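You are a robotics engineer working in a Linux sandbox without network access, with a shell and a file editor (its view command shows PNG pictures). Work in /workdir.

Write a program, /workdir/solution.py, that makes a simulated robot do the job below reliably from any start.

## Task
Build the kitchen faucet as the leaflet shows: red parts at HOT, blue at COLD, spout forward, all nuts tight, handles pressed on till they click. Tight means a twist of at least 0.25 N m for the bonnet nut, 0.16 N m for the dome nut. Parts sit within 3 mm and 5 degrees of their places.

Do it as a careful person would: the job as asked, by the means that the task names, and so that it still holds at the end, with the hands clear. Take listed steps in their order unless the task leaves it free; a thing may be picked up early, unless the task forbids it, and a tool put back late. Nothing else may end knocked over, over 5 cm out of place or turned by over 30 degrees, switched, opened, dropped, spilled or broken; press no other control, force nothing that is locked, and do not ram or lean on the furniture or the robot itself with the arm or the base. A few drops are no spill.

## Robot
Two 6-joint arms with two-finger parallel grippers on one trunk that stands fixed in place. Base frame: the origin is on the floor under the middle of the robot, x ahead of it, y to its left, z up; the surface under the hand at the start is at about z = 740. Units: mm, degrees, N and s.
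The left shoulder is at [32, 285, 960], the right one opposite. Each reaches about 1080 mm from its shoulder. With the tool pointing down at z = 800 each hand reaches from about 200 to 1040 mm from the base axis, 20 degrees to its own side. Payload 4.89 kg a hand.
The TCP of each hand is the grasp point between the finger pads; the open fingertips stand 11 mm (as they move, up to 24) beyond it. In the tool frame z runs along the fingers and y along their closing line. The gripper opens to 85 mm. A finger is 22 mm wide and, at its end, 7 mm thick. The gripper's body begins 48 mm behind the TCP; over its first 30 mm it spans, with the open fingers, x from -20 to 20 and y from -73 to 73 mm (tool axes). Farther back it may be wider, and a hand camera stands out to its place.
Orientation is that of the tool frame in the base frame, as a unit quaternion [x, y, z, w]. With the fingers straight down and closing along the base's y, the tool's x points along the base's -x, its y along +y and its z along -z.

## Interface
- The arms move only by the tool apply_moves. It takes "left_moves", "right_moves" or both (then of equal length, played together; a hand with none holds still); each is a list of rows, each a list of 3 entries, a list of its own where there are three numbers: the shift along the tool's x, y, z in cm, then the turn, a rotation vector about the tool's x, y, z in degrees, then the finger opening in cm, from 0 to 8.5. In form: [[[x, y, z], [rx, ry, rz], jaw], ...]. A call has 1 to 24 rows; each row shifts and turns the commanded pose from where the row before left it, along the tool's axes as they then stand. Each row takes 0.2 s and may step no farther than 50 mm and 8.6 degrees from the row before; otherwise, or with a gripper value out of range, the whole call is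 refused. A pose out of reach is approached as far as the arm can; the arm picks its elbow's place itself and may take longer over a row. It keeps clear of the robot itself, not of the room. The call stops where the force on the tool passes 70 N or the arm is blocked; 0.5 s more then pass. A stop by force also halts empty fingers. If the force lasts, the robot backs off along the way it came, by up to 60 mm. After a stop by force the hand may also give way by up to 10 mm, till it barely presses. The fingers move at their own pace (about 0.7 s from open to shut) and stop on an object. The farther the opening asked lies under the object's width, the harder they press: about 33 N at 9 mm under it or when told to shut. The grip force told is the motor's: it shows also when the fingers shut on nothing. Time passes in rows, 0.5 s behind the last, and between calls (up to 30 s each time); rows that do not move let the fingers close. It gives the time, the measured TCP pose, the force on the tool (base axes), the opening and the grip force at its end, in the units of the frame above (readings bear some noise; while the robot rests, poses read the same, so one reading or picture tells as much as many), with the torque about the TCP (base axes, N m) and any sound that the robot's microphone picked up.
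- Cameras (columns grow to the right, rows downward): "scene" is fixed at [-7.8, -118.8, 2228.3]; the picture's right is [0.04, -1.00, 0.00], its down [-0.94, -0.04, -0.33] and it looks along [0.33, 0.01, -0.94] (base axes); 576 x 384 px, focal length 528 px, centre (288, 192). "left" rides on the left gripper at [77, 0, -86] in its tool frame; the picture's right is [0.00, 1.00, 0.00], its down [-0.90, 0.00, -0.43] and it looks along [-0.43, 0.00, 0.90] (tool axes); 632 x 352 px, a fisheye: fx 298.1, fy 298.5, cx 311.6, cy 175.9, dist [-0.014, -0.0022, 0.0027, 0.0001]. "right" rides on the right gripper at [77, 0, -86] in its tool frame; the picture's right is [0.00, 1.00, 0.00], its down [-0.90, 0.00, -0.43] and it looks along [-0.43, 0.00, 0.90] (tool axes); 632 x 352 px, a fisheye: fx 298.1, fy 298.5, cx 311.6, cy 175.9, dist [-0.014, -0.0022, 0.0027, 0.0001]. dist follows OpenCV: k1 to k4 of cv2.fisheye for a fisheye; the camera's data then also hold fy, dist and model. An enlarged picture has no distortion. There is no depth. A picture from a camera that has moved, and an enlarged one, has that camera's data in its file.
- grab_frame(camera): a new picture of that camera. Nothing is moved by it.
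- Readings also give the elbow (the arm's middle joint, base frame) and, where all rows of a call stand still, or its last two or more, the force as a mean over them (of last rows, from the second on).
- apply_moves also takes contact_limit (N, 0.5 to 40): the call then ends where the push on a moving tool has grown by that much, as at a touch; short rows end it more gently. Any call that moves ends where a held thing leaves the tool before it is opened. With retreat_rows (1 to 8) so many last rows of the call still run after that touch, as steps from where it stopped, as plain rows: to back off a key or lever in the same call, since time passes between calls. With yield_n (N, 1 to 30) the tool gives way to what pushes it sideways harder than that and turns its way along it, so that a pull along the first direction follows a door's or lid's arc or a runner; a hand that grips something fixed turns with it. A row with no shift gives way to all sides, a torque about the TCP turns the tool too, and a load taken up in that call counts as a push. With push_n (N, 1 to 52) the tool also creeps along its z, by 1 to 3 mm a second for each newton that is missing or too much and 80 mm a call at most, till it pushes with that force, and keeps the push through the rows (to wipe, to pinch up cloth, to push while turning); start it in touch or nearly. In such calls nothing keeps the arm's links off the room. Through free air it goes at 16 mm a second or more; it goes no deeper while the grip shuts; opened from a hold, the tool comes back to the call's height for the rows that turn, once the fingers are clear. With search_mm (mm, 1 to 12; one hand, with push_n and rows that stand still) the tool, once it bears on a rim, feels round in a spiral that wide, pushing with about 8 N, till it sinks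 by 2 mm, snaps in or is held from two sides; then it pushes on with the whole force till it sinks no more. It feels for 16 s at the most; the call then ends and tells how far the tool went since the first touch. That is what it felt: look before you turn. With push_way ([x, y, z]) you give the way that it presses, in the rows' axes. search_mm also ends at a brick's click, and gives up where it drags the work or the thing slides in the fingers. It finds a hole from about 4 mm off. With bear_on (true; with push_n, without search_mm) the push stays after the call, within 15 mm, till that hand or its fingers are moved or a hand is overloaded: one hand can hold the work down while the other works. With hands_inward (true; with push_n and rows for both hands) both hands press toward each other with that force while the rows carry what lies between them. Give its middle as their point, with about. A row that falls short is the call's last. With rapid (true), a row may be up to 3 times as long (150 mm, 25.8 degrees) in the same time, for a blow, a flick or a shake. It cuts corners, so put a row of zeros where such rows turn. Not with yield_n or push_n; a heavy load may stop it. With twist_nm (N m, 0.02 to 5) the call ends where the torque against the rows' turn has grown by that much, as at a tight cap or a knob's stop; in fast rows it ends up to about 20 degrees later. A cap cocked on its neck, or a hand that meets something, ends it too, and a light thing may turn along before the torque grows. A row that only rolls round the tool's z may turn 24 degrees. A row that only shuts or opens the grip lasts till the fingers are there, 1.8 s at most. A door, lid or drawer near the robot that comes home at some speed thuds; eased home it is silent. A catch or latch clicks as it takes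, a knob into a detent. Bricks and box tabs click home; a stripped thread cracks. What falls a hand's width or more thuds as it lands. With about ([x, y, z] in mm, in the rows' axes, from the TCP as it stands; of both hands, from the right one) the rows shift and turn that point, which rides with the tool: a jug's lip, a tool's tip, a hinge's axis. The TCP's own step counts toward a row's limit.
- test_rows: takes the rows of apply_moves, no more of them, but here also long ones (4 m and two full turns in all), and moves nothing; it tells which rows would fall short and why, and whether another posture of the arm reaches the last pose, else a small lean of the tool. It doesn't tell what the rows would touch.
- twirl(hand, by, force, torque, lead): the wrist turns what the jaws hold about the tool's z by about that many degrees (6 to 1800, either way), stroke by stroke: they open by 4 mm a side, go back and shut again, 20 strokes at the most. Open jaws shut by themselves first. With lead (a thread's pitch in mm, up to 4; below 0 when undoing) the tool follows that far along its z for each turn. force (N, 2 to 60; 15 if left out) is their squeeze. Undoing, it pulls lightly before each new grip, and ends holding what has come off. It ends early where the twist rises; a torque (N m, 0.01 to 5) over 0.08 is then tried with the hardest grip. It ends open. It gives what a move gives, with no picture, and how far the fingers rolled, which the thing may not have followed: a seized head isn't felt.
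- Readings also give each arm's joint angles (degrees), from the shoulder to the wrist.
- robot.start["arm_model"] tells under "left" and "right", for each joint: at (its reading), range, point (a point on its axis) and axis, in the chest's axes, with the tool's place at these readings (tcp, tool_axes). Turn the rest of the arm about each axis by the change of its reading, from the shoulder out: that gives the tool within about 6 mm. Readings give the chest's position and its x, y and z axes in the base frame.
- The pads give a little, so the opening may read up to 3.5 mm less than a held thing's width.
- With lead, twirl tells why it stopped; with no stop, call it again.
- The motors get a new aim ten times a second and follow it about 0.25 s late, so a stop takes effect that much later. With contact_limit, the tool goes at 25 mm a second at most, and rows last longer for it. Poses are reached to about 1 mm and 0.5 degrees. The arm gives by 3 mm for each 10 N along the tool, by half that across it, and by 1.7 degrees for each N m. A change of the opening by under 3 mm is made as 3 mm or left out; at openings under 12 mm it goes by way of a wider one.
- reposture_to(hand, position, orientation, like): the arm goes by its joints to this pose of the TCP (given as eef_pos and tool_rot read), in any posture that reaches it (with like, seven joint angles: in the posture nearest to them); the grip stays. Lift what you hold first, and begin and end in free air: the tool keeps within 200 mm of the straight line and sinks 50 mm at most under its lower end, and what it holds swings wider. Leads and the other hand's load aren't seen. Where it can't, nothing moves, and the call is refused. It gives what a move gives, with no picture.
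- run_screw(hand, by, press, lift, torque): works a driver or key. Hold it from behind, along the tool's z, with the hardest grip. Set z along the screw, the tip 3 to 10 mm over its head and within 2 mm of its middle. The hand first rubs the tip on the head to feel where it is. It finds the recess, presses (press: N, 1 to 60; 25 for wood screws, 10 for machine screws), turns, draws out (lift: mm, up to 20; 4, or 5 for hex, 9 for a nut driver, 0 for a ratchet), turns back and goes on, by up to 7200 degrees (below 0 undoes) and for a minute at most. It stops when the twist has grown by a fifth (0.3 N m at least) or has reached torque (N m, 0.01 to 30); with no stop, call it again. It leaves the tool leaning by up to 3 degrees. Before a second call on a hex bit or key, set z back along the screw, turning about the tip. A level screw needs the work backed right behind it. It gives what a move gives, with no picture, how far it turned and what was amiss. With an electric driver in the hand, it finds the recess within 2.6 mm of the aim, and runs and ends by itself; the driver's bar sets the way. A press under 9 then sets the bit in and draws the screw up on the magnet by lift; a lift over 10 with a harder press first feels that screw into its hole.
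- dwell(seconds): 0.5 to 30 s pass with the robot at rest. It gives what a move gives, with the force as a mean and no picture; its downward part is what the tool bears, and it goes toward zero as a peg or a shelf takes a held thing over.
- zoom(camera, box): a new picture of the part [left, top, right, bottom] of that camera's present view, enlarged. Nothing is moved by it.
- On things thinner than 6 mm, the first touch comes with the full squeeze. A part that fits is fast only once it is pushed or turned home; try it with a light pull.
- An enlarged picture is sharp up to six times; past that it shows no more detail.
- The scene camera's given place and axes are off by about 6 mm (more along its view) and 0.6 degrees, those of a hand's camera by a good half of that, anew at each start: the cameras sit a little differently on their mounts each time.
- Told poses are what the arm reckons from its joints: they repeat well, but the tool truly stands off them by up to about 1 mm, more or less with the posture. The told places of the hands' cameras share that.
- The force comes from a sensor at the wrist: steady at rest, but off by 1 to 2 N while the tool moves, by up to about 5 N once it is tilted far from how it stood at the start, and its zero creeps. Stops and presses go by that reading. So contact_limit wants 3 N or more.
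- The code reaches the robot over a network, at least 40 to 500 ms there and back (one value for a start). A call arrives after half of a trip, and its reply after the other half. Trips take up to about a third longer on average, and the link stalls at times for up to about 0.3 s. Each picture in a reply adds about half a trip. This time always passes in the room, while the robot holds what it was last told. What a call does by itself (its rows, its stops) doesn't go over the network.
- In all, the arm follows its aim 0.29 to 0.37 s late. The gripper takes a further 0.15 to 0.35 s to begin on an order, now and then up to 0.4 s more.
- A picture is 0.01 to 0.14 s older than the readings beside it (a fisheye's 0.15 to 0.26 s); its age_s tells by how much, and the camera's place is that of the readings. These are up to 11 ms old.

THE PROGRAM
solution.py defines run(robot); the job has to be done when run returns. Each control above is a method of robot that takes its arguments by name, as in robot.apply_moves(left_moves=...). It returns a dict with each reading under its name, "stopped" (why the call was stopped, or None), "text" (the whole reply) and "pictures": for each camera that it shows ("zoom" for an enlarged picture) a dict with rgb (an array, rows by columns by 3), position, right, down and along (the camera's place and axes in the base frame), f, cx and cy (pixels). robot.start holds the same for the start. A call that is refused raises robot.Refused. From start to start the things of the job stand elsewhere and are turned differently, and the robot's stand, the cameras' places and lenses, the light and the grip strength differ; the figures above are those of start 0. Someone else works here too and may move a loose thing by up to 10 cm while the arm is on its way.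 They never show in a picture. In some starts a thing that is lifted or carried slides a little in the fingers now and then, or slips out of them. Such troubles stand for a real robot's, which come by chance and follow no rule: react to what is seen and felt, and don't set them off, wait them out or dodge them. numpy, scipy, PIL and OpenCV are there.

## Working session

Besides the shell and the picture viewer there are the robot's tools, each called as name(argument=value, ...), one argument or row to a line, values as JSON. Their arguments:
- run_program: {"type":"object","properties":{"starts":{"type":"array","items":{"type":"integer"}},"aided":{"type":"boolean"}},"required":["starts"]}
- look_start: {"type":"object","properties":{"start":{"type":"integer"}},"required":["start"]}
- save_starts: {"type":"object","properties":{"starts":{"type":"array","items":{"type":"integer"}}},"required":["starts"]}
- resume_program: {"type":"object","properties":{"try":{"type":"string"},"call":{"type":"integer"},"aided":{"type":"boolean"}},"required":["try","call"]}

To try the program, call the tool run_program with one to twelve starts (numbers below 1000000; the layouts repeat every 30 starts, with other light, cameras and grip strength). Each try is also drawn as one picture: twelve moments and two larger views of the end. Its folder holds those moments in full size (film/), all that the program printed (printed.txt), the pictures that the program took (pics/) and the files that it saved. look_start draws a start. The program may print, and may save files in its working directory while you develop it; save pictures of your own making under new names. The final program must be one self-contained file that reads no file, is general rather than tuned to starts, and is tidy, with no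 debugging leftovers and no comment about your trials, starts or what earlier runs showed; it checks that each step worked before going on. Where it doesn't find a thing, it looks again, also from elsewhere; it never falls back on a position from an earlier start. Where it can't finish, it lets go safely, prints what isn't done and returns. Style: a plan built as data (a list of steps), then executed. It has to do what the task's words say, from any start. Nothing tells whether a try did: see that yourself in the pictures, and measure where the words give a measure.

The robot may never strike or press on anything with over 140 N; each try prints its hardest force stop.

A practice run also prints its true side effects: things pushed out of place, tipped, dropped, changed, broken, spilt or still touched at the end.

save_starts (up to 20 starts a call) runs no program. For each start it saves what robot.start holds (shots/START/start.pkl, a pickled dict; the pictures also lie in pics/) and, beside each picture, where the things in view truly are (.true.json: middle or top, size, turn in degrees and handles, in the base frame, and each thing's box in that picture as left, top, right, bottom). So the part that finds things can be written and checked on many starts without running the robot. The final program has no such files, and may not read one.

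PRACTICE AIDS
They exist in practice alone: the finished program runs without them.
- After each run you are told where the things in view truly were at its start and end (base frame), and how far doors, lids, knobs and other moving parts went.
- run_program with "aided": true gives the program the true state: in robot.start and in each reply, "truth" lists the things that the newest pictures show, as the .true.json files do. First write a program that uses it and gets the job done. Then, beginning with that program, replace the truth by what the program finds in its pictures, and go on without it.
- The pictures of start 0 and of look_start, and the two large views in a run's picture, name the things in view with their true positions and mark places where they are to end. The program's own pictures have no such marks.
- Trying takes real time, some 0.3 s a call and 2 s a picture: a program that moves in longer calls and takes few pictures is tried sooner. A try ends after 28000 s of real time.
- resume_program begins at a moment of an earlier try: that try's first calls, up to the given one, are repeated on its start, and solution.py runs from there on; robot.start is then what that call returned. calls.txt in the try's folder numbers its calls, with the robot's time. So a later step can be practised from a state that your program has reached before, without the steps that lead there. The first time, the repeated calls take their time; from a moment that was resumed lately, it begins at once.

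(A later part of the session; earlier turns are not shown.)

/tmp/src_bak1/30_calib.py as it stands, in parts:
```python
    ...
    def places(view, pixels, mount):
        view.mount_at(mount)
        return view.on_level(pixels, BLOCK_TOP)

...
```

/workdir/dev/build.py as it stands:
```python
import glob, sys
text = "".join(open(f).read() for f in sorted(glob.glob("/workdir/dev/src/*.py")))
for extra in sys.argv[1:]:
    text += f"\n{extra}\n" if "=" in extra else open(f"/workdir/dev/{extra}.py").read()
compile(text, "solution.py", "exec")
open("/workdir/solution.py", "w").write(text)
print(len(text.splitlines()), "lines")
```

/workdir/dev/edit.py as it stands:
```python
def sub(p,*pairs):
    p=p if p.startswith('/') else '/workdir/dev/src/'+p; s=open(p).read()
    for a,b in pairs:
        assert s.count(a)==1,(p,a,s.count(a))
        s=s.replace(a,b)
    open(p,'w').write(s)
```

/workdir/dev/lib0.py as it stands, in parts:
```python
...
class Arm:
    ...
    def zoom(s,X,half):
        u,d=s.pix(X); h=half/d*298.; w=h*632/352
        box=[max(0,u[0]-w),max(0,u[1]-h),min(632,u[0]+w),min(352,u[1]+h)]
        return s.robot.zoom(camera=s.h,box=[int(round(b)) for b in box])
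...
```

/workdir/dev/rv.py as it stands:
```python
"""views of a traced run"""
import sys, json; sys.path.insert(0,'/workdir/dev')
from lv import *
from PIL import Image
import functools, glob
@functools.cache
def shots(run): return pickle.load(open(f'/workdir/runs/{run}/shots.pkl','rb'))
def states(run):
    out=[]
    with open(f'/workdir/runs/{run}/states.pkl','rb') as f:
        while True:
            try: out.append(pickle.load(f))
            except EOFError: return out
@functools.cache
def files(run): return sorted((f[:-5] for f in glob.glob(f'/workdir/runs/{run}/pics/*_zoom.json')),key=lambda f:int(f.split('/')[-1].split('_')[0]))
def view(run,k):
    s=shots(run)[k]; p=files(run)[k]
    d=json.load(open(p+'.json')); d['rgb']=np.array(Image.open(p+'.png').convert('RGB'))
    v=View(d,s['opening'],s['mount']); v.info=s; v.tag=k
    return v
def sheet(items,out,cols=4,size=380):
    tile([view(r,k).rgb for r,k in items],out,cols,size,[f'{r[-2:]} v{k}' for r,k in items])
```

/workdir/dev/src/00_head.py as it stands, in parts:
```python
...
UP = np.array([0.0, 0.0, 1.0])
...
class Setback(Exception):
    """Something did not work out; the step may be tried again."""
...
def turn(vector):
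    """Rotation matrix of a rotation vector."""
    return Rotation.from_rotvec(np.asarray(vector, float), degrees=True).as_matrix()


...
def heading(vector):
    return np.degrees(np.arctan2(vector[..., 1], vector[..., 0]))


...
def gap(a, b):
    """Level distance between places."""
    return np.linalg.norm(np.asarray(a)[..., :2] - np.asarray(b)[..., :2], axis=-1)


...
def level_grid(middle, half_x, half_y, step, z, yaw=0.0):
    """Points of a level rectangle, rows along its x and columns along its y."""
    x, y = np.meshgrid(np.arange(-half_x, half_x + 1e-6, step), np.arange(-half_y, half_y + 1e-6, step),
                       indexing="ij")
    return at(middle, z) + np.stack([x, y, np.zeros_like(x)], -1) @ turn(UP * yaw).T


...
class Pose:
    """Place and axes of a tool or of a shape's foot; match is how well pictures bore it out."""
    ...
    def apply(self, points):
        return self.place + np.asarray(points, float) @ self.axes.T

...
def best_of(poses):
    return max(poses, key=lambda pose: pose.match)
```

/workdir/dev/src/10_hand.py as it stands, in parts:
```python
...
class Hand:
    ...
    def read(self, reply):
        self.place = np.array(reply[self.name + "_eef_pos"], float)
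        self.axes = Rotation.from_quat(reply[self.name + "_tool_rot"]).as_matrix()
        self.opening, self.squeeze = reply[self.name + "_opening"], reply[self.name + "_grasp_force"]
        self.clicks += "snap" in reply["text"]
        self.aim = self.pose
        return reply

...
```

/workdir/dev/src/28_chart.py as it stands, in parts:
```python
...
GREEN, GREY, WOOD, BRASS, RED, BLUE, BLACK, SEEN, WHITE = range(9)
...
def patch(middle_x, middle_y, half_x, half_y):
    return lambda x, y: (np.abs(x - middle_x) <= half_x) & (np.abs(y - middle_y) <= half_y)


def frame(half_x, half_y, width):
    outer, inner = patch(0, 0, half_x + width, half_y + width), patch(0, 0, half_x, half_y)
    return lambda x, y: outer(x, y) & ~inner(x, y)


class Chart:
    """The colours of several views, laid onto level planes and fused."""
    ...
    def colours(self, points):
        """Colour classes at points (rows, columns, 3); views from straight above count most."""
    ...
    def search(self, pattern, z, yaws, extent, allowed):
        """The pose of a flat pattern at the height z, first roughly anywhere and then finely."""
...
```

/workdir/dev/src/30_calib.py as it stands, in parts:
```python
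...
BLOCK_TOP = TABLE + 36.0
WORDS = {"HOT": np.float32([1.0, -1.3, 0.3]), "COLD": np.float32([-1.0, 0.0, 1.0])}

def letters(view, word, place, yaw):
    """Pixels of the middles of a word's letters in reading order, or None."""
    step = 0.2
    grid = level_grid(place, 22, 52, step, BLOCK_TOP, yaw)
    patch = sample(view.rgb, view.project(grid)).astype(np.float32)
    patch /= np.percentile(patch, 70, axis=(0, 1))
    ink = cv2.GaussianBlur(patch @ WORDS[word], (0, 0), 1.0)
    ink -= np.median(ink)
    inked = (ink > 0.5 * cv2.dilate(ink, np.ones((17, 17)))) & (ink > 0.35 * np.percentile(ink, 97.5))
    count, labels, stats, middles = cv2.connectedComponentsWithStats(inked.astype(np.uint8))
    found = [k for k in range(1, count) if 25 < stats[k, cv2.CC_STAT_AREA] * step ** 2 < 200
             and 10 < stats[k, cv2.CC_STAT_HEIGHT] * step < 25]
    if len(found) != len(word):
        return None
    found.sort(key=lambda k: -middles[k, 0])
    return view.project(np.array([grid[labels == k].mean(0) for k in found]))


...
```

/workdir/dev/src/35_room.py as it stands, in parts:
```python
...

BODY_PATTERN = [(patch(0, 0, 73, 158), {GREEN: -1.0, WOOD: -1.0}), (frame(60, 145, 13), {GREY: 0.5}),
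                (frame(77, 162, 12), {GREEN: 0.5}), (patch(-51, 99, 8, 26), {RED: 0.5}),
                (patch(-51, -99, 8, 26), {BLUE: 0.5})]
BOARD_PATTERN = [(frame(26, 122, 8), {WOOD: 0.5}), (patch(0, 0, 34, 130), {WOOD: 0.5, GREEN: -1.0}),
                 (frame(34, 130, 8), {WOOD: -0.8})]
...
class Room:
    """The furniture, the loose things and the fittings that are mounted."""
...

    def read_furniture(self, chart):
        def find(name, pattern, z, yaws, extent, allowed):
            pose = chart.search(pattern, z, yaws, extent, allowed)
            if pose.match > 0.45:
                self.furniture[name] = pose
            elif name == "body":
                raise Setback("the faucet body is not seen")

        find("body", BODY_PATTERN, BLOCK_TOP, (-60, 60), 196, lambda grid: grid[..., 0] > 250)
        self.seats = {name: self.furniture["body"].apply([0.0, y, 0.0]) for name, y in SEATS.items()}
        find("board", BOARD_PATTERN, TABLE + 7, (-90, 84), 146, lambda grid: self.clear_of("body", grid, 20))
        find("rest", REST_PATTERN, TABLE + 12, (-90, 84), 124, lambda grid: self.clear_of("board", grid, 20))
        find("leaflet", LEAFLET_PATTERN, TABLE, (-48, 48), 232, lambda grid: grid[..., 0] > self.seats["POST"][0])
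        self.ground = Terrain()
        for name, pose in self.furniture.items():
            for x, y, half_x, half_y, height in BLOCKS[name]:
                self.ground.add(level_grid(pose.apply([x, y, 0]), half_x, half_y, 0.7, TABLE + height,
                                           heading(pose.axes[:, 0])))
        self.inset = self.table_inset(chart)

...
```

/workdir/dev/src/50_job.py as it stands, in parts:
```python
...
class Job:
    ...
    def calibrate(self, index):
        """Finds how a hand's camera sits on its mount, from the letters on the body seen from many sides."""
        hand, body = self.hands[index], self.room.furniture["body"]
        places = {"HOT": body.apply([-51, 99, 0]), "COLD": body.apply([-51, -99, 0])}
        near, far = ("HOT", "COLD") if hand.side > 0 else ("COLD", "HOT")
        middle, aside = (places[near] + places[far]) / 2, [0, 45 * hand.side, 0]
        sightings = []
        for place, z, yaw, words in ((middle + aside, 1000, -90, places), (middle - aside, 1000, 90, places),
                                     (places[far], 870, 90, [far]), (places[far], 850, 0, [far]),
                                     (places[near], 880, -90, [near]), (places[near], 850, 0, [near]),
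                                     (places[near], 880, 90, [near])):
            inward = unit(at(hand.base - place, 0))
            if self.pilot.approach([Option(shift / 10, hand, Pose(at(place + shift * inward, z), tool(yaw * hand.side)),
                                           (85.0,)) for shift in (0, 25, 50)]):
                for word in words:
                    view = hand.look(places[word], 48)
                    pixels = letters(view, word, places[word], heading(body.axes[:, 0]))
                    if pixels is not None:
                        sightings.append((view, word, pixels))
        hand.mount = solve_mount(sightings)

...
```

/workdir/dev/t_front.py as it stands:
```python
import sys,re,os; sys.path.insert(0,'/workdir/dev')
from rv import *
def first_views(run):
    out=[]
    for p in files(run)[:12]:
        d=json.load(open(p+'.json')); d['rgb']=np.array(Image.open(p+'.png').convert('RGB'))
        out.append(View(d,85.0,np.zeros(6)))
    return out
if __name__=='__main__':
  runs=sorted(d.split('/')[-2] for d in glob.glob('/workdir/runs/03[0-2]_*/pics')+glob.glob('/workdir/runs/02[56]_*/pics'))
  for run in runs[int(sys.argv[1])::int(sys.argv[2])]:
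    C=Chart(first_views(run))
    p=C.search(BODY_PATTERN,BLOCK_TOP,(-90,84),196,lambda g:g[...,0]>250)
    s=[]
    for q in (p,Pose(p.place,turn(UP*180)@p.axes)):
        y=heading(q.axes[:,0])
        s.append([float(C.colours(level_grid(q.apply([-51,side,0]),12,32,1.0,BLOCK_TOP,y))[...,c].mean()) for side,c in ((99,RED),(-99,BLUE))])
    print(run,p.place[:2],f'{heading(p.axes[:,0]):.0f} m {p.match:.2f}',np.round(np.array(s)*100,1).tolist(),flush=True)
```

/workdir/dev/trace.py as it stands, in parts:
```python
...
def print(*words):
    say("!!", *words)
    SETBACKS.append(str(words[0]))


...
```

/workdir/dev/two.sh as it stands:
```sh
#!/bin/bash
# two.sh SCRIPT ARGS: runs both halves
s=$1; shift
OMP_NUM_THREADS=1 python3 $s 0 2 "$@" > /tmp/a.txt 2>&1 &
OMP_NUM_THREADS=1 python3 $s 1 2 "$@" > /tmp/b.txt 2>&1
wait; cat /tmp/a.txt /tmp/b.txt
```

View /tmp/s20.png

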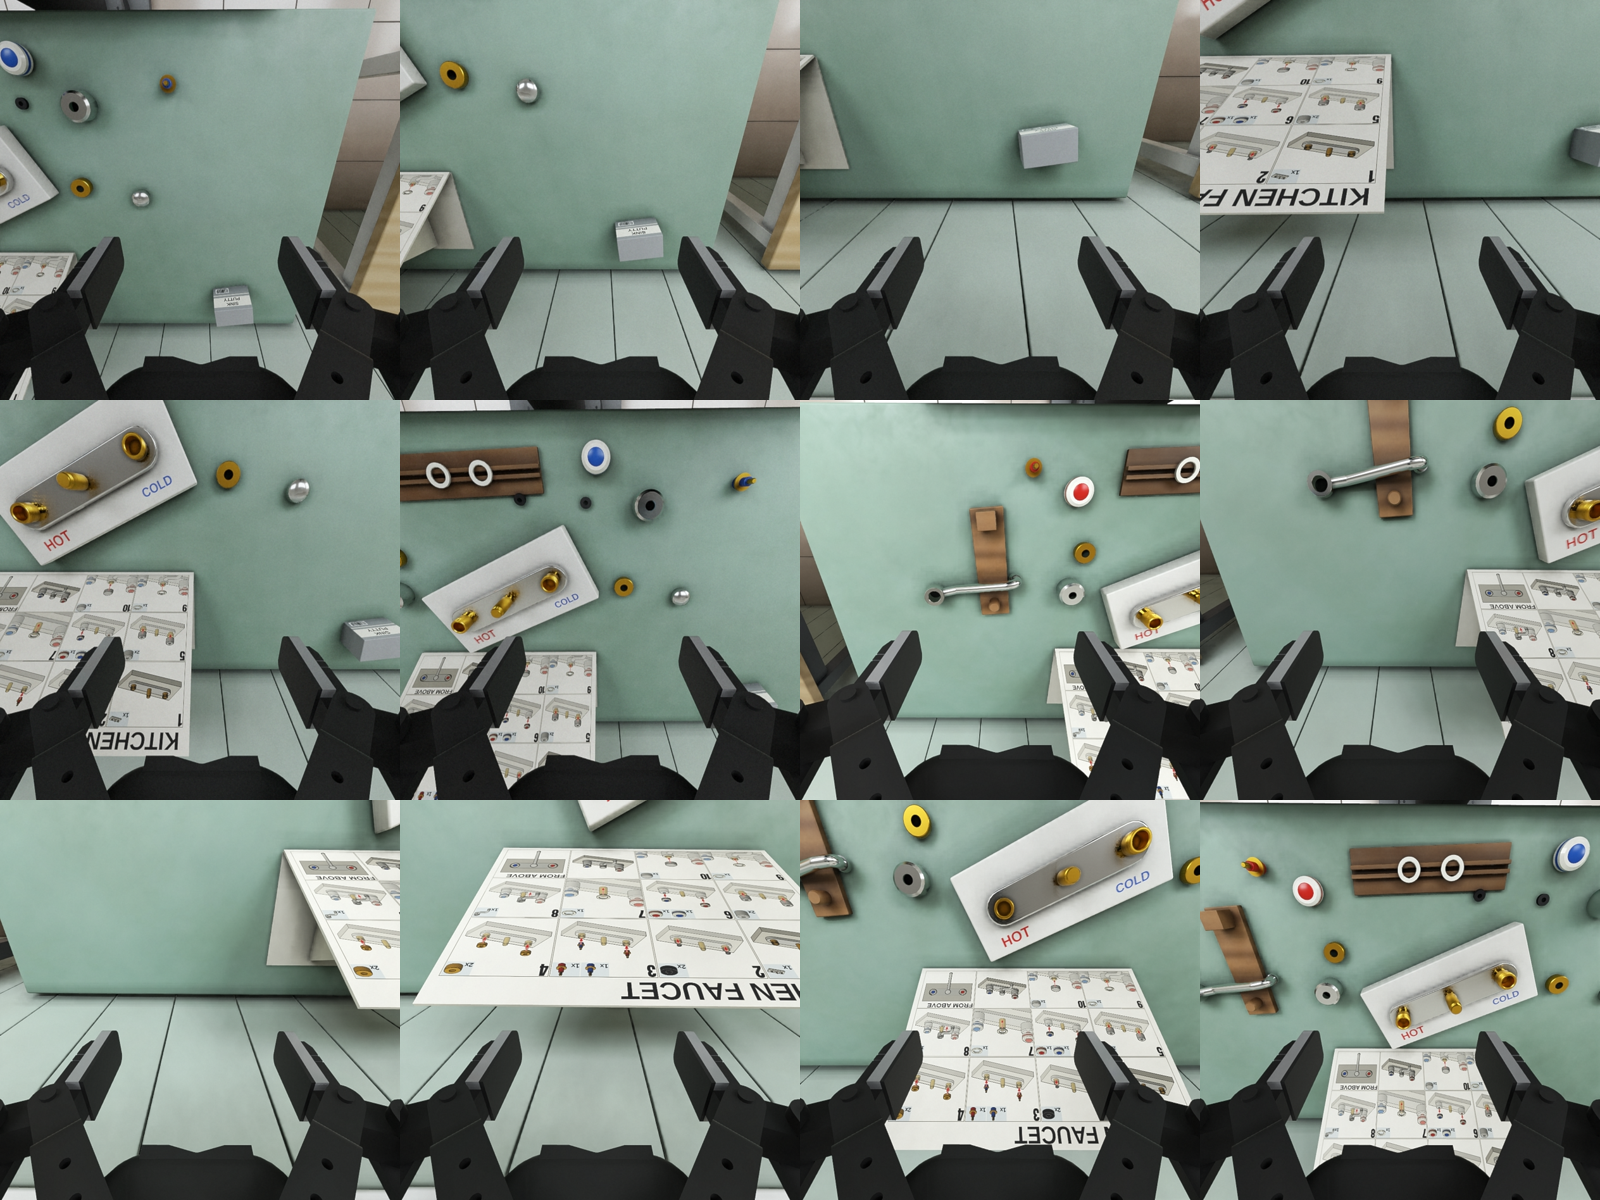

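```bash
cd /workdir; python3 - <<'E'
from PIL import Image
a=Image.open('runs/002_start0/pics/001_zoom.png').convert('RGB'); print(a.size)
import glob
fs=sorted(glob.glob('runs/032_start20/pics/*zoom.png'))[:12]
b=Image.open(fs[9]).convert('RGB').crop((90,60,330,180)).rotate(180).resize((960,480),Image.LANCZOS)
W=Image.new('RGB',(max(a.size[0],960),a.size[1]+480)); W.paste(a,(0,0)); W.paste(b,(0,a.size[1])); W.save('/tmp/l.png')
E
```

```text
(576, 384)
```

View /tmp/l.png

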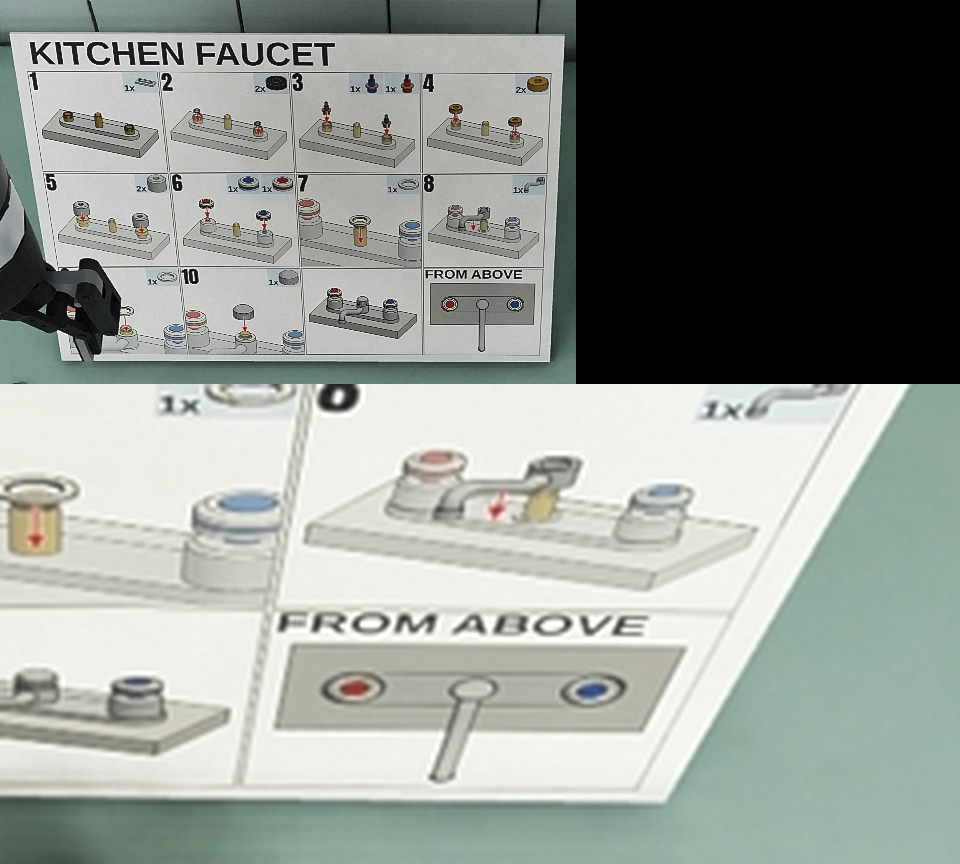

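```bash
cd /workdir; python3 - <<'E'
import sys; sys.path.insert(0,'dev')
from edit import sub
sub('35_room.py',
('''        def find(name, pattern, z, yaws, extent, allowed):
            pose = chart.search(pattern, z, yaws, extent, allowed)
            if pose.match > 0.45:
                self.furniture[name] = pose
            elif name == "body":
                raise Setback("the faucet body is not seen")

        find("body", BODY_PATTERN, BLOCK_TOP, (-60, 60), 196, lambda grid: grid[..., 0] > 250)
''','''        def find(name, pattern, z, yaws, extent, allowed):
            pose = chart.search(pattern, z, yaws, extent, allowed)
            if pose.match > 0.45:
                self.furniture[name] = pose

        self.furniture["body"] = self.find_body(chart)
'''),
('''    def read_furniture(self, chart):
''','''    def find_body(self, chart):
        """The body's pose, with its x away from the side that bears the red and the blue letters."""
        def ink(pose):
            return sum(chart.colours(level_grid(pose.apply(LETTERS[word]), 12, 32, 1.0, BLOCK_TOP,
                                                heading(pose.axes[:, 0])))[..., colour].mean()
                       for word, colour in (("HOT", RED), ("COLD", BLUE)))

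        pose = chart.search(BODY_PATTERN, BLOCK_TOP, (-90, 84), 196, lambda grid: grid[..., 0] > 250)
        if pose.match < 0.45:
            raise Setback("the faucet body is not seen")
        ways = [pose, Pose(pose.place, turn(UP * 180) @ pose.axes)]
        if self.mounted:
            return max(ways, key=lambda way: way.axes[:, 0] @ self.furniture["body"].axes[:, 0])
        return max(ways, key=ink)

    def read_furniture(self, chart):
'''),
('''BODY_PATTERN = [(patch(0, 0, 73, 158), {GREEN: -1.0, WOOD: -1.0}), (frame(60, 145, 13), {GREY: 0.5}),
                (frame(77, 162, 12), {GREEN: 0.5}), (patch(-51, 99, 8, 26), {RED: 0.5}),
                (patch(-51, -99, 8, 26), {BLUE: 0.5})]
''','''BODY_PATTERN = [(patch(0, 0, 73, 158), {GREEN: -1.0, WOOD: -1.0}), (frame(60, 145, 13), {GREY: 0.5}),
                (frame(77, 162, 12), {GREEN: 0.5})]
'''))
sub('30_calib.py',
('''WORDS = {"HOT"''','''LETTERS = {"HOT": [-51.0, 99.0, 0.0], "COLD": [-51.0, -99.0, 0.0]}
INKS = {"HOT"'''),
('patch @ WORDS[word]','patch @ INKS[word]'))
sub('50_job.py',
('''        places = {"HOT": body.apply([-51, 99, 0]), "COLD": body.apply([-51, -99, 0])}
        near, far = ("HOT", "COLD") if hand.side > 0 else ("COLD", "HOT")
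''','''        places = {word: body.apply(place) for word, place in LETTERS.items()}
        near, far = sorted(places, key=lambda word: gap(places[word], hand.base))
'''))
E
grep -n "WORDS" dev/src/*.py dev/*.py
cat > dev/t_body.py <<'E'
import sys,re,os; sys.path.insert(0,'/workdir/dev')
from rv import *
from t_front import first_views
runs=sorted(d.split('/')[-2] for d in glob.glob('/workdir/runs/03[0-2]_*/pics')+glob.glob('/workdir/runs/02[56]_*/pics'))
OLD=BODY_PATTERN+[(patch(-51, 99, 8, 26), {RED: 0.5}),(patch(-51, -99, 8, 26), {BLUE: 0.5})]
for run in runs[int(sys.argv[1])::int(sys.argv[2])]:
    C=Chart(first_views(run))
    p=C.search(OLD,BLOCK_TOP,(-60,60),196,lambda g:g[...,0]>250)
    q=Room().find_body(C)
    print(run,p.place[:2],f'{heading(p.axes[:,0]):.0f} m {p.match:.2f} |',q.place[:2],f'{heading(q.axes[:,0]):.0f} m {q.match:.2f}',flush=True)
E
time dev/two.sh dev/t_body.py
```

```text
025_start67 [498.  98.] 3 m 0.95 | [498.  98.] 3 m 0.91
025_start69 [478.  16.] -1 m 1.03 | [478.  16.] -2 m 0.92
025_start71 [530. -48.] -1 m 1.15 | [530. -46.] -1 m 0.91
025_start94 [600. -30.] 3 m 1.17 | [600. -30.] 2 m 0.95
026_start126 [734.  12.] -12 m 1.15 | [734.  10.] -13 m 0.95
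026_start75 [516.  98.] 0 m 1.01 | [516.  98.] 0 m 0.90
026_start77 [608.  52.] 11 m 1.16 | [608.  52.] 11 m 0.92
026_start79 [540.  20.] -5 m 1.06 | [542.  18.] -5 m 0.91
030_start136 [492.  32.] -5 m 1.07 | [490.  32.] -5 m 0.94
030_start138 [524. 146.] 6 m 1.03 | [524. 146.] 6 m 0.86
030_start150 [550.  -8.] -2 m 1.19 | [550.  -8.] -2 m 0.94
030_start152 [546.  68.] 0 m 1.15 | [548.  66.] 0 m 0.89
031_start154 [598. -30.] 3 m 1.10 | [598. -30.] 3 m 0.94
031_start159 [474.  16.] -1 m 1.16 | [474.  14.] -1 m 0.94
031_start161 [530. -50.] 0 m 1.06 | [530. -44.] 0 m 0.86
031_start163 [492. -24.] 1 m 1.15 | [492. -22.] 0 m 0.94
032_start20 [480. -40.] 24 m 0.90 | [480. -40.] -156 m 0.00
032_start22 [570.   8.] -9 m 1.09 | [572.  10.] -8 m 0.91
032_start24 [536. 110.] 3 m 1.05 | [538. 108.] 3 m 0.88
025_start68 [700.  14.] 5 m 1.08 | [700.  14.] 5 m 0.94
025_start70 [542.  16.] -4 m 1.02 | [544.  14.] -3 m 0.90
025_start73 [496. -18.] 0 m 1.11 | [496. -20.] 0 m 0.92
025_start96 [732.   8.] -12 m 1.12 | [732.   8.] -12 m 0.93
026_start74 [504.  18.] 13 m 1.10 | [504.  18.] 13 m 0.92
026_start76 [486.  30.] -5 m 1.14 | [486.  30.] -5 m 0.93
026_start78 [524. 146.] 6 m 1.04 | [526. 144.] 6 m 0.85
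026_start99 [474.  16.] -4 m 0.98 | [474.  16.] -3 m 0.90
030_start137 [608.  50.] 12 m 1.13 | [608.  50.] 11 m 0.94
030_start139 [542.  18.] -7 m 1.00 | [542.  20.] -7 m 0.91
030_start151 [516. 100.] 0 m 1.13 | [516.  98.] 0 m 0.89
030_start153 [508. -50.] -1 m 1.09 | [510. -50.] 0 m 0.91
031_start155 [460. -12.] 3 m 1.06 | [458. -12.] 3 m 0.93
031_start160 [548.  12.] -3 m 1.01 | [548.  12.] -2 m 0.91
031_start162 [506. -44.] -9 m 1.12 | [506. -44.] -9 m 0.92
031_start164 [506.  16.] 13 m 0.97 | [506.  16.] 14 m 0.92
032_start21 [502. -32.] 0 m 1.12 | [502. -30.] 1 m 0.92
032_start23 [540. -84.] 5 m 1.16 | [540. -82.] 5 m 0.90
real	0m45.626s
user	1m25.004s
sys	0m1.331s
```

```bash
cd /workdir; python3 - <<'E'
import sys,re; sys.path.insert(0,'dev')
from edit import sub
s=open('dev/src/35_room.py').read()
a=s.index('    def find_body(self, chart):'); b=s.index('    def read_furniture(self, chart):')
s=s[:a]+'''    def find_body(self, chart):
        """The body's pose, either way round, with its x away from the side that bears the coloured letters."""
        yaws = heading(self.furniture["body"].axes[:, 0]) + np.array([[-6, 6]]) if self.mounted else HALF_TURNS
        pose = best_of(chart.search(BODY_PATTERN, BLOCK_TOP, span, 196, lambda grid: grid[..., 0] > 250)
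                       for span in yaws)
        if pose.match < 0.45:
            raise Setback("the faucet body is not seen")
        return pose

'''+s[b:]
open('dev/src/35_room.py','w').write(s)
sub('35_room.py',
('''                (frame(77, 162, 12), {GREEN: 0.5})]
''','''                (frame(77, 162, 12), {GREEN: 0.5}), (patch(*LETTERS["HOT"][:2], 8, 26), {RED: 0.5}),
                (patch(*LETTERS["COLD"][:2], 8, 26), {BLUE: 0.5})]
'''),
('''        yaws = heading(self.furniture["body"].axes[:, 0]) + np.array([[-6, 6]]) if self.mounted else HALF_TURNS
        pose = best_of(chart.search(BODY_PATTERN, BLOCK_TOP, span, 196, lambda grid: grid[..., 0] > 250)
                       for span in yaws)
''','''        middles = [heading(self.furniture["body"].axes[:, 0])] if self.mounted else [0, 180]
        pose = best_of(chart.search(BODY_PATTERN, BLOCK_TOP, (yaw - 90, yaw + 84), 196, lambda grid: grid[..., 0] > 250)
                       for yaw in middles)
'''))
E
cat > dev/t_body.py <<'E'
import sys,re,os; sys.path.insert(0,'/workdir/dev')
from rv import *
from t_front import first_views
runs=sorted(d.split('/')[-2] for d in glob.glob('/workdir/runs/03[0-2]_*/pics')+glob.glob('/workdir/runs/02[56]_*/pics'))
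for run in runs[int(sys.argv[1])::int(sys.argv[2])]:
    C=Chart(first_views(run))
    ms=[C.search(BODY_PATTERN,BLOCK_TOP,(y-90,y+84),196,lambda g:g[...,0]>250).match for y in (0,180)]
    q=Room().find_body(C)
    print(run,np.round(ms,3),q.place[:2],f'{heading(q.axes[:,0]):.0f} m {q.match:.2f}',flush=True)
E
time dev/two.sh dev/t_body.py
```

```text
025_start67 [0.95 0.91] [498.  98.] 3 m 0.95
025_start69 [1.03 0.92] [478.  16.] -1 m 1.03
025_start71 [1.15 0.91] [530. -48.] -1 m 1.15
025_start94 [1.17 0.95] [600. -30.] 3 m 1.17
026_start126 [1.16 0.95] [734.  12.] -12 m 1.15
026_start75 [1.01 0.9 ] [516.  98.] 0 m 1.01
026_start77 [1.16 0.92] [608.  52.] 11 m 1.16
026_start79 [1.06 0.91] [540.  20.] -5 m 1.06
030_start136 [1.07 0.94] [492.  32.] -5 m 1.07
030_start138 [1.03 0.86] [524. 146.] 6 m 1.03
030_start150 [1.19 0.94] [550.  -8.] -2 m 1.19
030_start152 [1.15 0.89] [546.  68.] 0 m 1.15
031_start154 [1.1  0.94] [598. -30.] 3 m 1.10
031_start159 [1.16 0.94] [474.  16.] -1 m 1.16
031_start161 [1.06 0.86] [530. -50.] 0 m 1.06
031_start163 [1.15 0.94] [492. -24.] 1 m 1.15
032_start20 [0.9  1.11] [480. -40.] -157 m 1.11
032_start22 [1.09 0.91] [570.   8.] -9 m 1.09
032_start24 [1.05 0.88] [536. 110.] 3 m 1.05
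025_start68 [1.08 0.94] [700.  14.] 5 m 1.08
025_start70 [1.02 0.9 ] [542.  16.] -4 m 1.02
025_start73 [1.1  0.92] [496. -18.] 0 m 1.11
025_start96 [1.12 0.93] [732.   8.] -12 m 1.12
026_start74 [1.1  0.92] [504.  18.] 13 m 1.10
026_start76 [1.14 0.94] [486.  30.] -5 m 1.14
026_start78 [1.04 0.84] [524. 146.] 6 m 1.04
026_start99 [0.98 0.9 ] [474.  16.] -4 m 0.98
030_start137 [1.13 0.94] [608.  50.] 12 m 1.13
030_start139 [1.   0.91] [542.  18.] -7 m 1.00
030_start151 [1.13 0.89] [516. 100.] 0 m 1.13
030_start153 [1.09 0.91] [508. -50.] -1 m 1.09
031_start155 [1.05 0.94] [460. -12.] 3 m 1.06
031_start160 [1.01 0.91] [548.  12.] -3 m 1.01
031_start162 [1.12 0.92] [506. -44.] -9 m 1.12
031_start164 [0.97 0.92] [506.  16.] 13 m 0.97
032_start21 [1.12 0.92] [502. -32.] 0 m 1.12
032_start23 [1.16 0.9 ] [540. -84.] 5 m 1.16
real	1m17.107s
user	2m26.109s
sys	0m1.027s
```

```bash
cd /workdir; python3 dev/build.py trace
```

```text
2087 lines
```

run_program(
  starts=[50,51,54,25,26,27,28,29],
  aided=true,
)

```text
start 50: the program ran to its end; ended at 1251 s after 710 calls; force stops 0; side effects: none; picture: runs/034_start50/film.png
truly, at the start (base frame, mm): faucet body middle [483.0, -42.0, 789.0], turned 115.0 degrees; seat washer middle [312.0, 113.0, 743.0], turned -126.0 degrees; hot cartridge middle [267.0, -374.0, 763.0], turned -123.0 degrees; valve cover middle [317.0, 221.0, 758.0], turned 123.0 degrees; seat washer middle [305.0, -2.0, 746.0], turned -25.0 degrees; cold cartridge middle [283.0, 376.0, 763.0], turned 163.0 degrees; valve cover middle [485.0, -284.0, 758.0], turned -80.0 degrees; slip ring middle [266.0, -55.0, 757.0], turned -88.0 degrees; swing spout middle [476.0, -480.0, 766.0], turned -169.0 degrees; slip ring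 middle [269.0, -125.0, 757.0], turned -88.0 degrees; bonnet nut middle [470.0, 186.0, 747.0], turned -46.0 degrees; hot handle middle [302.0, -295.0, 753.0], turned -80.0 degrees; bonnet nut middle [406.0, -265.0, 747.0], turned -74.0 degrees; cold handle middle [247.0, 133.0, 753.0], turned 48.0 degrees; dome nut middle [494.0, 305.0, 751.0], turned -144.0 degrees; spout rest middle [433.0, -445.0, 763.0], turned -86.0 degrees
truly, at the end (base frame, mm): faucet body middle [483.0, -42.0, 789.0], turned 115.0 degrees; seat washer middle [441.0, 48.0, 797.0], turned -124.0 degrees; valve cover middle [441.0, 49.0, 808.0], turned 118.0 degrees; seat washer middle [525.0, -132.0, 797.0], turned -39.0 degrees; cold cartridge middle [441.0, 49.0, 823.0], turned 114.0 degrees; valve cover middle [525.0, -133.0, 808.0], turned -25.0 degrees; slip ring middle [482.0, -42.0, 792.0], turned -82.0 degrees; swing spout middle [555.0, -9.0, 830.0], turned 114.0 degrees; slip ring middle [482.0, -42.0, 827.0], turned -96.0 degrees; bonnet nut middle [441.0, 49.0, 812.0], turned -77.0 degrees; hot handle middle [524.0, -133.0, 845.0], turned -56.0 degrees; bonnet nut middle [525.0, -132.0, 812.0], turned -72.0 degrees; cold handle middle [441.0, 49.0, 845.0], turned 58.0 degrees; dome nut middle [483.0, -42.0, 840.0], turned -179.0 degrees; spout rest middle [433.0, -445.0, 763.0], turned -86.0 degrees
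0 setbacks; The faucet is built.; real 1932 cpu 159 MB 463

start 51: the program ran to its end; ended at 1341 s after 715 calls; force stops 0; side effects: none; picture: runs/034_start51/film.png
truly, at the start (base frame, mm): faucet body middle [504.0, -32.0, 789.0], turned -89.0 degrees; seat washer middle [318.0, -217.0, 743.0], turned 89.0 degrees; hot cartridge middle [400.0, -387.0, 763.0], turned 135.0 degrees; valve cover middle [460.0, 386.0, 758.0], turned 38.0 degrees; seat washer middle [381.0, -54.0, 749.0], turned 169.0 degrees; cold cartridge middle [547.0, 183.0, 763.0], turned -109.0 degrees; valve cover middle [577.0, -260.0, 758.0], turned -136.0 degrees; slip ring middle [356.0, 18.0, 757.0], turned -93.0 degrees; swing spout middle [676.0, -474.0, 755.0], turned 10.0 degrees; slip ring middle [353.0, -52.0, 757.0], turned -93.0 degrees; bonnet nut middle [451.0, 208.0, 747.0], turned 3.0 degrees; hot handle middle [309.0, -414.0, 753.0], turned -75.0 degrees; bonnet nut middle [473.0, -307.0, 747.0], turned 38.0 degrees; cold handle middle [350.0, 177.0, 753.0], turned 60.0 degrees; dome nut middle [681.0, 314.0, 751.0], turned 120.0 degrees; spout rest middle [632.0, -379.0, 763.0], turned -81.0 degrees
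truly, at the end (base frame, mm): faucet body middle [504.0, -32.0, 789.0], turned -89.0 degrees; seat washer middle [505.0, -132.0, 797.0], turned 88.0 degrees; hot cartridge middle [503.0, 68.0, 823.0], turned -172.0 degrees; valve cover middle [503.0, 67.0, 808.0], turned 39.0 degrees; seat washer middle [503.0, 68.0, 797.0], turned 159.0 degrees; cold cartridge middle [506.0, -132.0, 823.0], turned -139.0 degrees; valve cover middle [506.0, -132.0, 808.0], turned -104.0 degrees; slip ring middle [504.0, -32.0, 827.0], turned -89.0 degrees; swing spout middle [425.0, -34.0, 830.0], turned -89.0 degrees; slip ring middle [505.0, -32.0, 792.0], turned -80.0 degrees; bonnet nut middle [503.0, 68.0, 812.0], turned -22.0 degrees; hot handle middle [503.0, 68.0, 845.0], turned -13.0 degrees; bonnet nut middle [505.0, -132.0, 812.0], turned 40.0 degrees; cold handle middle [506.0, -132.0, 845.0], turned 46.0 degrees; dome nut middle [504.0, -32.0, 840.0], turned 94.0 degrees; spout rest middle [632.0, -379.0, 763.0], turned -81.0 degrees
0 setbacks; The faucet is built.; real 2015 cpu 168 MB 456

start 54: the program ran to its end; ended at 2317 s after 1020 calls; force stops 0; side effects: none; picture: runs/034_start54/film.png
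truly, at the start (base frame, mm): faucet body middle [536.0, 110.0, 789.0], turned -87.0 degrees; seat washer middle [389.0, 269.0, 743.0], turned -29.0 degrees; hot cartridge middle [556.0, -121.0, 763.0], turned 114.0 degrees; valve cover middle [544.0, 354.0, 758.0], turned 9.0 degrees; seat washer middle [328.0, -95.0, 758.0], turned -43.0 degrees; cold cartridge middle [456.0, 523.0, 763.0], turned 65.0 degrees; valve cover middle [438.0, -139.0, 758.0], turned -168.0 degrees; slip ring middle [323.0, 140.0, 757.0], turned -86.0 degrees; swing spout middle [535.0, -300.0, 762.0], turned -18.0 degrees; slip ring middle [328.0, 70.0, 757.0], turned -86.0 degrees; bonnet nut middle [470.0, 338.0, 747.0], turned 165.0 degrees; hot handle middle [291.0, -267.0, 753.0], turned -110.0 degrees; bonnet nut middle [344.0, -90.0, 747.0], turned -133.0 degrees; cold handle middle [304.0, 315.0, 753.0], turned -16.0 degrees; dome nut middle [438.0, 462.0, 751.0], turned 28.0 degrees; spout rest middle [528.0, -285.0, 763.0], turned -101.0 degrees
truly, at the end (base frame, mm): faucet body middle [536.0, 110.0, 789.0], turned -87.0 degrees; seat washer middle [532.0, 210.0, 797.0], turned -45.0 degrees; hot cartridge middle [531.0, 210.0, 823.0], turned 146.0 degrees; valve cover middle [532.0, 210.0, 808.0], turned -4.0 degrees; seat washer middle [541.0, 10.0, 797.0], turned -44.0 degrees; cold cartridge middle [540.0, 10.0, 823.0], turned 8.0 degrees; valve cover middle [541.0, 10.0, 808.0], turned -166.0 degrees; slip ring middle [535.0, 110.0, 827.0], turned -89.0 degrees; swing spout middle [457.0, 108.0, 830.0], turned -89.0 degrees; slip ring middle [537.0, 110.0, 792.0], turned -70.0 degrees; bonnet nut middle [531.0, 210.0, 812.0], turned 127.0 degrees; hot handle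 middle [531.0, 210.0, 845.0], turned -61.0 degrees; bonnet nut middle [541.0, 10.0, 812.0], turned -128.0 degrees; cold handle middle [540.0, 10.0, 845.0], turned -44.0 degrees; dome nut middle [536.0, 110.0, 840.0], turned -14.0 degrees; spout rest middle [528.0, -285.0, 763.0], turned -101.0 degrees
2 setbacks; The faucet is built.; real 2989 cpu 386 MB 464

start 25: the program ran to its end; ended at 1408 s after 757 calls; force stops 0; side effects: none; picture: runs/034_start25/film.png
truly, at the start (base frame, mm): faucet body middle [705.0, -82.0, 789.0], turned -95.0 degrees; seat washer middle [617.0, 196.0, 743.0], turned -32.0 degrees; hot cartridge middle [480.0, -432.0, 763.0], turned -5.0 degrees; valve cover middle [632.0, 345.0, 758.0], turned -147.0 degrees; seat washer middle [499.0, -247.0, 743.0], turned -127.0 degrees; cold cartridge middle [534.0, -47.0, 763.0], turned 4.0 degrees; valve cover middle [651.0, -299.0, 758.0], turned 11.0 degrees; slip ring middle [438.0, 4.0, 757.0], turned -85.0 degrees; swing spout middle [815.0, -511.0, 755.0], turned 42.0 degrees; slip ring middle [444.0, -65.0, 757.0], turned -85.0 degrees; bonnet nut middle [685.0, 168.0, 747.0], turned -138.0 degrees; hot handle middle [465.0, -361.0, 753.0], turned 17.0 degrees; bonnet nut middle [580.0, -295.0, 747.0], turned 93.0 degrees; cold handle middle [542.0, 167.0, 753.0], turned 176.0 degrees; dome nut middle [746.0, 197.0, 751.0], turned -3.0 degrees; spout rest middle [691.0, -525.0, 763.0], turned -72.0 degrees
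truly, at the end (base frame, mm): faucet body middle [705.0, -82.0, 789.0], turned -95.0 degrees; seat washer middle [715.0, 18.0, 797.0], turned -39.0 degrees; hot cartridge middle [714.0, 18.0, 823.0], turned 37.0 degrees; valve cover middle [714.0, 18.0, 808.0], turned 118.0 degrees; seat washer middle [696.0, -182.0, 797.0], turned -124.0 degrees; cold cartridge middle [695.0, -182.0, 823.0], turned -17.0 degrees; valve cover middle [696.0, -182.0, 808.0], turned 171.0 degrees; slip ring middle [705.0, -82.0, 827.0], turned -127.0 degrees; swing spout middle [626.0, -74.0, 830.0], turned -96.0 degrees; slip ring middle [705.0, -82.0, 792.0], turned -85.0 degrees; bonnet nut middle [714.0, 18.0, 812.0], turned -149.0 degrees; hot handle middle [714.0, 18.0, 845.0], turned 57.0 degrees; bonnet nut middle [696.0, -182.0, 812.0], turned 91.0 degrees; cold handle middle [695.0, -182.0, 845.0], turned 155.0 degrees; dome nut middle [705.0, -82.0, 840.0], turned -23.0 degrees; spout rest middle [691.0, -525.0, 763.0], turned -72.0 degrees
0 setbacks; The faucet is built.; real 2121 cpu 195 MB 470

start 26: the program ran to its end; ended at 1655 s after 681 calls; force stops 0; side effects: none; picture: runs/034_start26/film.png
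truly, at the start (base frame, mm): faucet body middle [774.0, 79.0, 789.0], turned -85.0 degrees; seat washer middle [630.0, 245.0, 743.0], turned 58.0 degrees; hot cartridge middle [572.0, -149.0, 763.0], turned 119.0 degrees; valve cover middle [830.0, 436.0, 758.0], turned -104.0 degrees; seat washer middle [800.0, -151.0, 743.0], turned -68.0 degrees; cold cartridge middle [640.0, 424.0, 763.0], turned -67.0 degrees; valve cover middle [631.0, -334.0, 758.0], turned -32.0 degrees; slip ring middle [557.0, 55.0, 757.0], turned -96.0 degrees; swing spout middle [813.0, -335.0, 781.0], turned -158.0 degrees; slip ring middle [550.0, -15.0, 757.0], turned -96.0 degrees; bonnet nut middle [634.0, 328.0, 747.0], turned -74.0 degrees; hot handle middle [667.0, -228.0, 753.0], turned -110.0 degrees; bonnet nut middle [740.0, -138.0, 747.0], turned -108.0 degrees; cold handle middle [640.0, 503.0, 753.0], turned 157.0 degrees; dome nut middle [796.0, 560.0, 751.0], turned 109.0 degrees; washer board middle [554.0, 20.0, 747.0], turned -96.0 degrees
truly, at the end (base frame, mm): faucet body middle [774.0, 79.0, 789.0], turned -85.0 degrees; seat washer middle [765.0, 179.0, 797.0], turned 45.0 degrees; hot cartridge middle [766.0, 179.0, 823.0], turned 154.0 degrees; valve cover middle [766.0, 179.0, 808.0], turned -129.0 degrees; seat washer middle [782.0, -21.0, 797.0], turned -52.0 degrees; cold cartridge middle [782.0, -20.0, 823.0], turned -107.0 degrees; valve cover middle [783.0, -20.0, 808.0], turned -27.0 degrees; slip ring middle [774.0, 79.0, 792.0], turned -87.0 degrees; swing spout middle [695.0, 73.0, 830.0], turned -85.0 degrees; slip ring middle [773.0, 79.0, 827.0], turned -85.0 degrees; bonnet nut middle [765.0, 179.0, 812.0], turned -97.0 degrees; hot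 handle middle [766.0, 179.0, 845.0], turned -75.0 degrees; bonnet nut middle [782.0, -20.0, 812.0], turned -111.0 degrees; cold handle middle [782.0, -20.0, 845.0], turned 118.0 degrees; dome nut middle [774.0, 79.0, 840.0], turned 69.0 degrees
0 setbacks; The faucet is built.; real 2256 cpu 150 MB 463

start 27: the program ran to its end; ended at 1804 s after 1044 calls; force stops 0; side effects: none; picture: runs/034_start27/film.png
truly, at the start (base frame, mm): faucet body middle [564.0, 45.0, 789.0], turned -99.0 degrees; seat washer middle [275.0, 0.0, 743.0], turned 167.0 degrees; hot cartridge middle [268.0, -338.0, 763.0], turned -82.0 degrees; valve cover middle [462.0, 268.0, 758.0], turned 16.0 degrees; seat washer middle [407.0, -379.0, 743.0], turned -59.0 degrees; cold cartridge middle [429.0, 5.0, 763.0], turned 26.0 degrees; valve cover middle [625.0, -199.0, 758.0], turned 85.0 degrees; slip ring middle [335.0, -33.0, 757.0], turned -90.0 degrees; swing spout middle [520.0, -489.0, 767.0], turned 140.0 degrees; slip ring middle [335.0, -103.0, 757.0], turned -90.0 degrees; bonnet nut middle [415.0, 76.0, 747.0], turned 167.0 degrees; hot handle middle [359.0, -498.0, 753.0], turned 83.0 degrees; bonnet nut middle [466.0, -162.0, 747.0], turned -6.0 degrees; cold handle middle [345.0, 264.0, 753.0], turned 54.0 degrees; dome nut middle [396.0, 187.0, 751.0], turned -35.0 degrees; leaflet middle [810.0, -130.0, 873.0], turned -92.0 degrees
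truly, at the end (base frame, mm): faucet body middle [564.0, 46.0, 789.0], turned -99.0 degrees; seat washer middle [580.0, 145.0, 797.0], turned 151.0 degrees; hot cartridge middle [580.0, 145.0, 823.0], turned -40.0 degrees; valve cover middle [579.0, 144.0, 808.0], turned -23.0 degrees; seat washer middle [549.0, -53.0, 797.0], turned -27.0 degrees; cold cartridge middle [550.0, -53.0, 823.0], turned 19.0 degrees; valve cover middle [550.0, -52.0, 808.0], turned -78.0 degrees; slip ring middle [565.0, 45.0, 792.0], turned -66.0 degrees; swing spout middle [486.0, 57.0, 830.0], turned -99.0 degrees; slip ring middle [565.0, 46.0, 827.0], turned -98.0 degrees; bonnet nut middle [580.0, 145.0, 812.0], turned 165.0 degrees; hot handle middle [580.0, 145.0, 845.0], turned 162.0 degrees; bonnet nut middle [549.0, -53.0, 812.0], turned -1.0 degrees; cold handle middle [550.0, -53.0, 845.0], turned 31.0 degrees; dome nut middle [564.0, 46.0, 840.0], turned -41.0 degrees; spout rest middle [546.0, -464.0, 763.0], turned -115.0 degrees
5 setbacks; The faucet is built.; real 2552 cpu 323 MB 465

start 28: the program ran to its end; ended at 1417 s after 816 calls; force stops 0; side effects: none; picture: runs/034_start28/film.png
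truly, at the start (base frame, mm): faucet body middle [613.0, 57.0, 789.0], turned 92.0 degrees; seat washer middle [422.0, -241.0, 743.0], turned -143.0 degrees; hot cartridge middle [495.0, -46.0, 763.0], turned -18.0 degrees; valve cover middle [603.0, 301.0, 758.0], turned -118.0 degrees; seat washer middle [430.0, 47.0, 743.0], turned -72.0 degrees; cold cartridge middle [527.0, 271.0, 763.0], turned 83.0 degrees; valve cover middle [345.0, -270.0, 758.0], turned -150.0 degrees; slip ring middle [354.0, 26.0, 757.0], turned -93.0 degrees; swing spout middle [567.0, -265.0, 766.0], turned 6.0 degrees; slip ring middle [350.0, -44.0, 757.0], turned -93.0 degrees; bonnet nut middle [442.0, 214.0, 747.0], turned -62.0 degrees; hot handle middle [414.0, -421.0, 753.0], turned 168.0 degrees; bonnet nut middle [449.0, -275.0, 747.0], turned -104.0 degrees; cold handle middle [363.0, 306.0, 753.0], turned 55.0 degrees; dome nut middle [629.0, 429.0, 751.0], turned -136.0 degrees; spout rest middle [630.0, -287.0, 763.0], turned -78.0 degrees
truly, at the end (base frame, mm): faucet body middle [613.0, 57.0, 789.0], turned 92.0 degrees; seat washer middle [610.0, 157.0, 797.0], turned 152.0 degrees; hot cartridge middle [617.0, -44.0, 823.0], turned -17.0 degrees; valve cover middle [617.0, -44.0, 808.0], turned -145.0 degrees; seat washer middle [617.0, -44.0, 797.0], turned -68.0 degrees; cold cartridge middle [609.0, 157.0, 823.0], turned 69.0 degrees; valve cover middle [609.0, 158.0, 808.0], turned -29.0 degrees; slip ring middle [612.0, 57.0, 792.0], turned -77.0 degrees; swing spout middle [692.0, 60.0, 830.0], turned 92.0 degrees; slip ring middle [613.0, 57.0, 827.0], turned -117.0 degrees; bonnet nut middle [609.0, 157.0, 812.0], turned -71.0 degrees; hot handle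 middle [617.0, -44.0, 845.0], turned -145.0 degrees; bonnet nut middle [617.0, -43.0, 812.0], turned -91.0 degrees; cold handle middle [609.0, 157.0, 845.0], turned 43.0 degrees; dome nut middle [613.0, 57.0, 840.0], turned -173.0 degrees
2 setbacks; The faucet is built.; real 2114 cpu 193 MB 474

start 29: the program ran to its end; ended at 1429 s after 772 calls; force stops 0; side effects: none; picture: runs/034_start29/film.png
truly, at the start (base frame, mm): faucet body middle [483.0, -73.0, 789.0], turned -85.0 degrees; seat washer middle [290.0, -48.0, 749.0], turned 3.0 degrees; hot cartridge middle [304.0, -436.0, 763.0], turned 78.0 degrees; valve cover middle [327.0, 338.0, 758.0], turned -170.0 degrees; seat washer middle [298.0, -260.0, 743.0], turned -33.0 degrees; cold cartridge middle [477.0, 148.0, 763.0], turned 55.0 degrees; valve cover middle [634.0, -316.0, 758.0], turned 165.0 degrees; slip ring middle [320.0, -79.0, 757.0], turned -88.0 degrees; swing spout middle [505.0, -534.0, 766.0], turned 120.0 degrees; slip ring middle [323.0, -149.0, 757.0], turned -88.0 degrees; bonnet nut middle [440.0, 240.0, 747.0], turned 156.0 degrees; hot handle middle [230.0, -272.0, 753.0], turned -80.0 degrees; bonnet nut middle [339.0, -321.0, 747.0], turned 54.0 degrees; cold handle middle [284.0, 258.0, 753.0], turned 78.0 degrees; dome nut middle [583.0, 266.0, 751.0], turned -37.0 degrees; leaflet middle [753.0, 26.0, 873.0], turned -86.0 degrees
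truly, at the end (base frame, mm): faucet body middle [483.0, -73.0, 789.0], turned -85.0 degrees; seat washer middle [475.0, 27.0, 797.0], turned -4.0 degrees; hot cartridge middle [474.0, 27.0, 823.0], turned 158.0 degrees; valve cover middle [475.0, 28.0, 808.0], turned 150.0 degrees; seat washer middle [490.0, -172.0, 797.0], turned -32.0 degrees; cold cartridge middle [490.0, -173.0, 823.0], turned 29.0 degrees; valve cover middle [490.0, -173.0, 808.0], turned -176.0 degrees; slip ring middle [483.0, -73.0, 792.0], turned -86.0 degrees; swing spout middle [403.0, -78.0, 830.0], turned -86.0 degrees; slip ring middle [483.0, -73.0, 827.0], turned -85.0 degrees; bonnet nut middle [475.0, 27.0, 812.0], turned 130.0 degrees; hot handle middle [474.0, 27.0, 845.0], turned -55.0 degrees; bonnet nut middle [491.0, -172.0, 812.0], turned 65.0 degrees; cold handle middle [490.0, -173.0, 845.0], turned 38.0 degrees; dome nut middle [483.0, -73.0, 840.0], turned -76.0 degrees; spout rest middle [457.0, -480.0, 763.0], turned -65.0 degrees
1 setbacks; The faucet is built.; real 2138 cpu 181 MB 479
```

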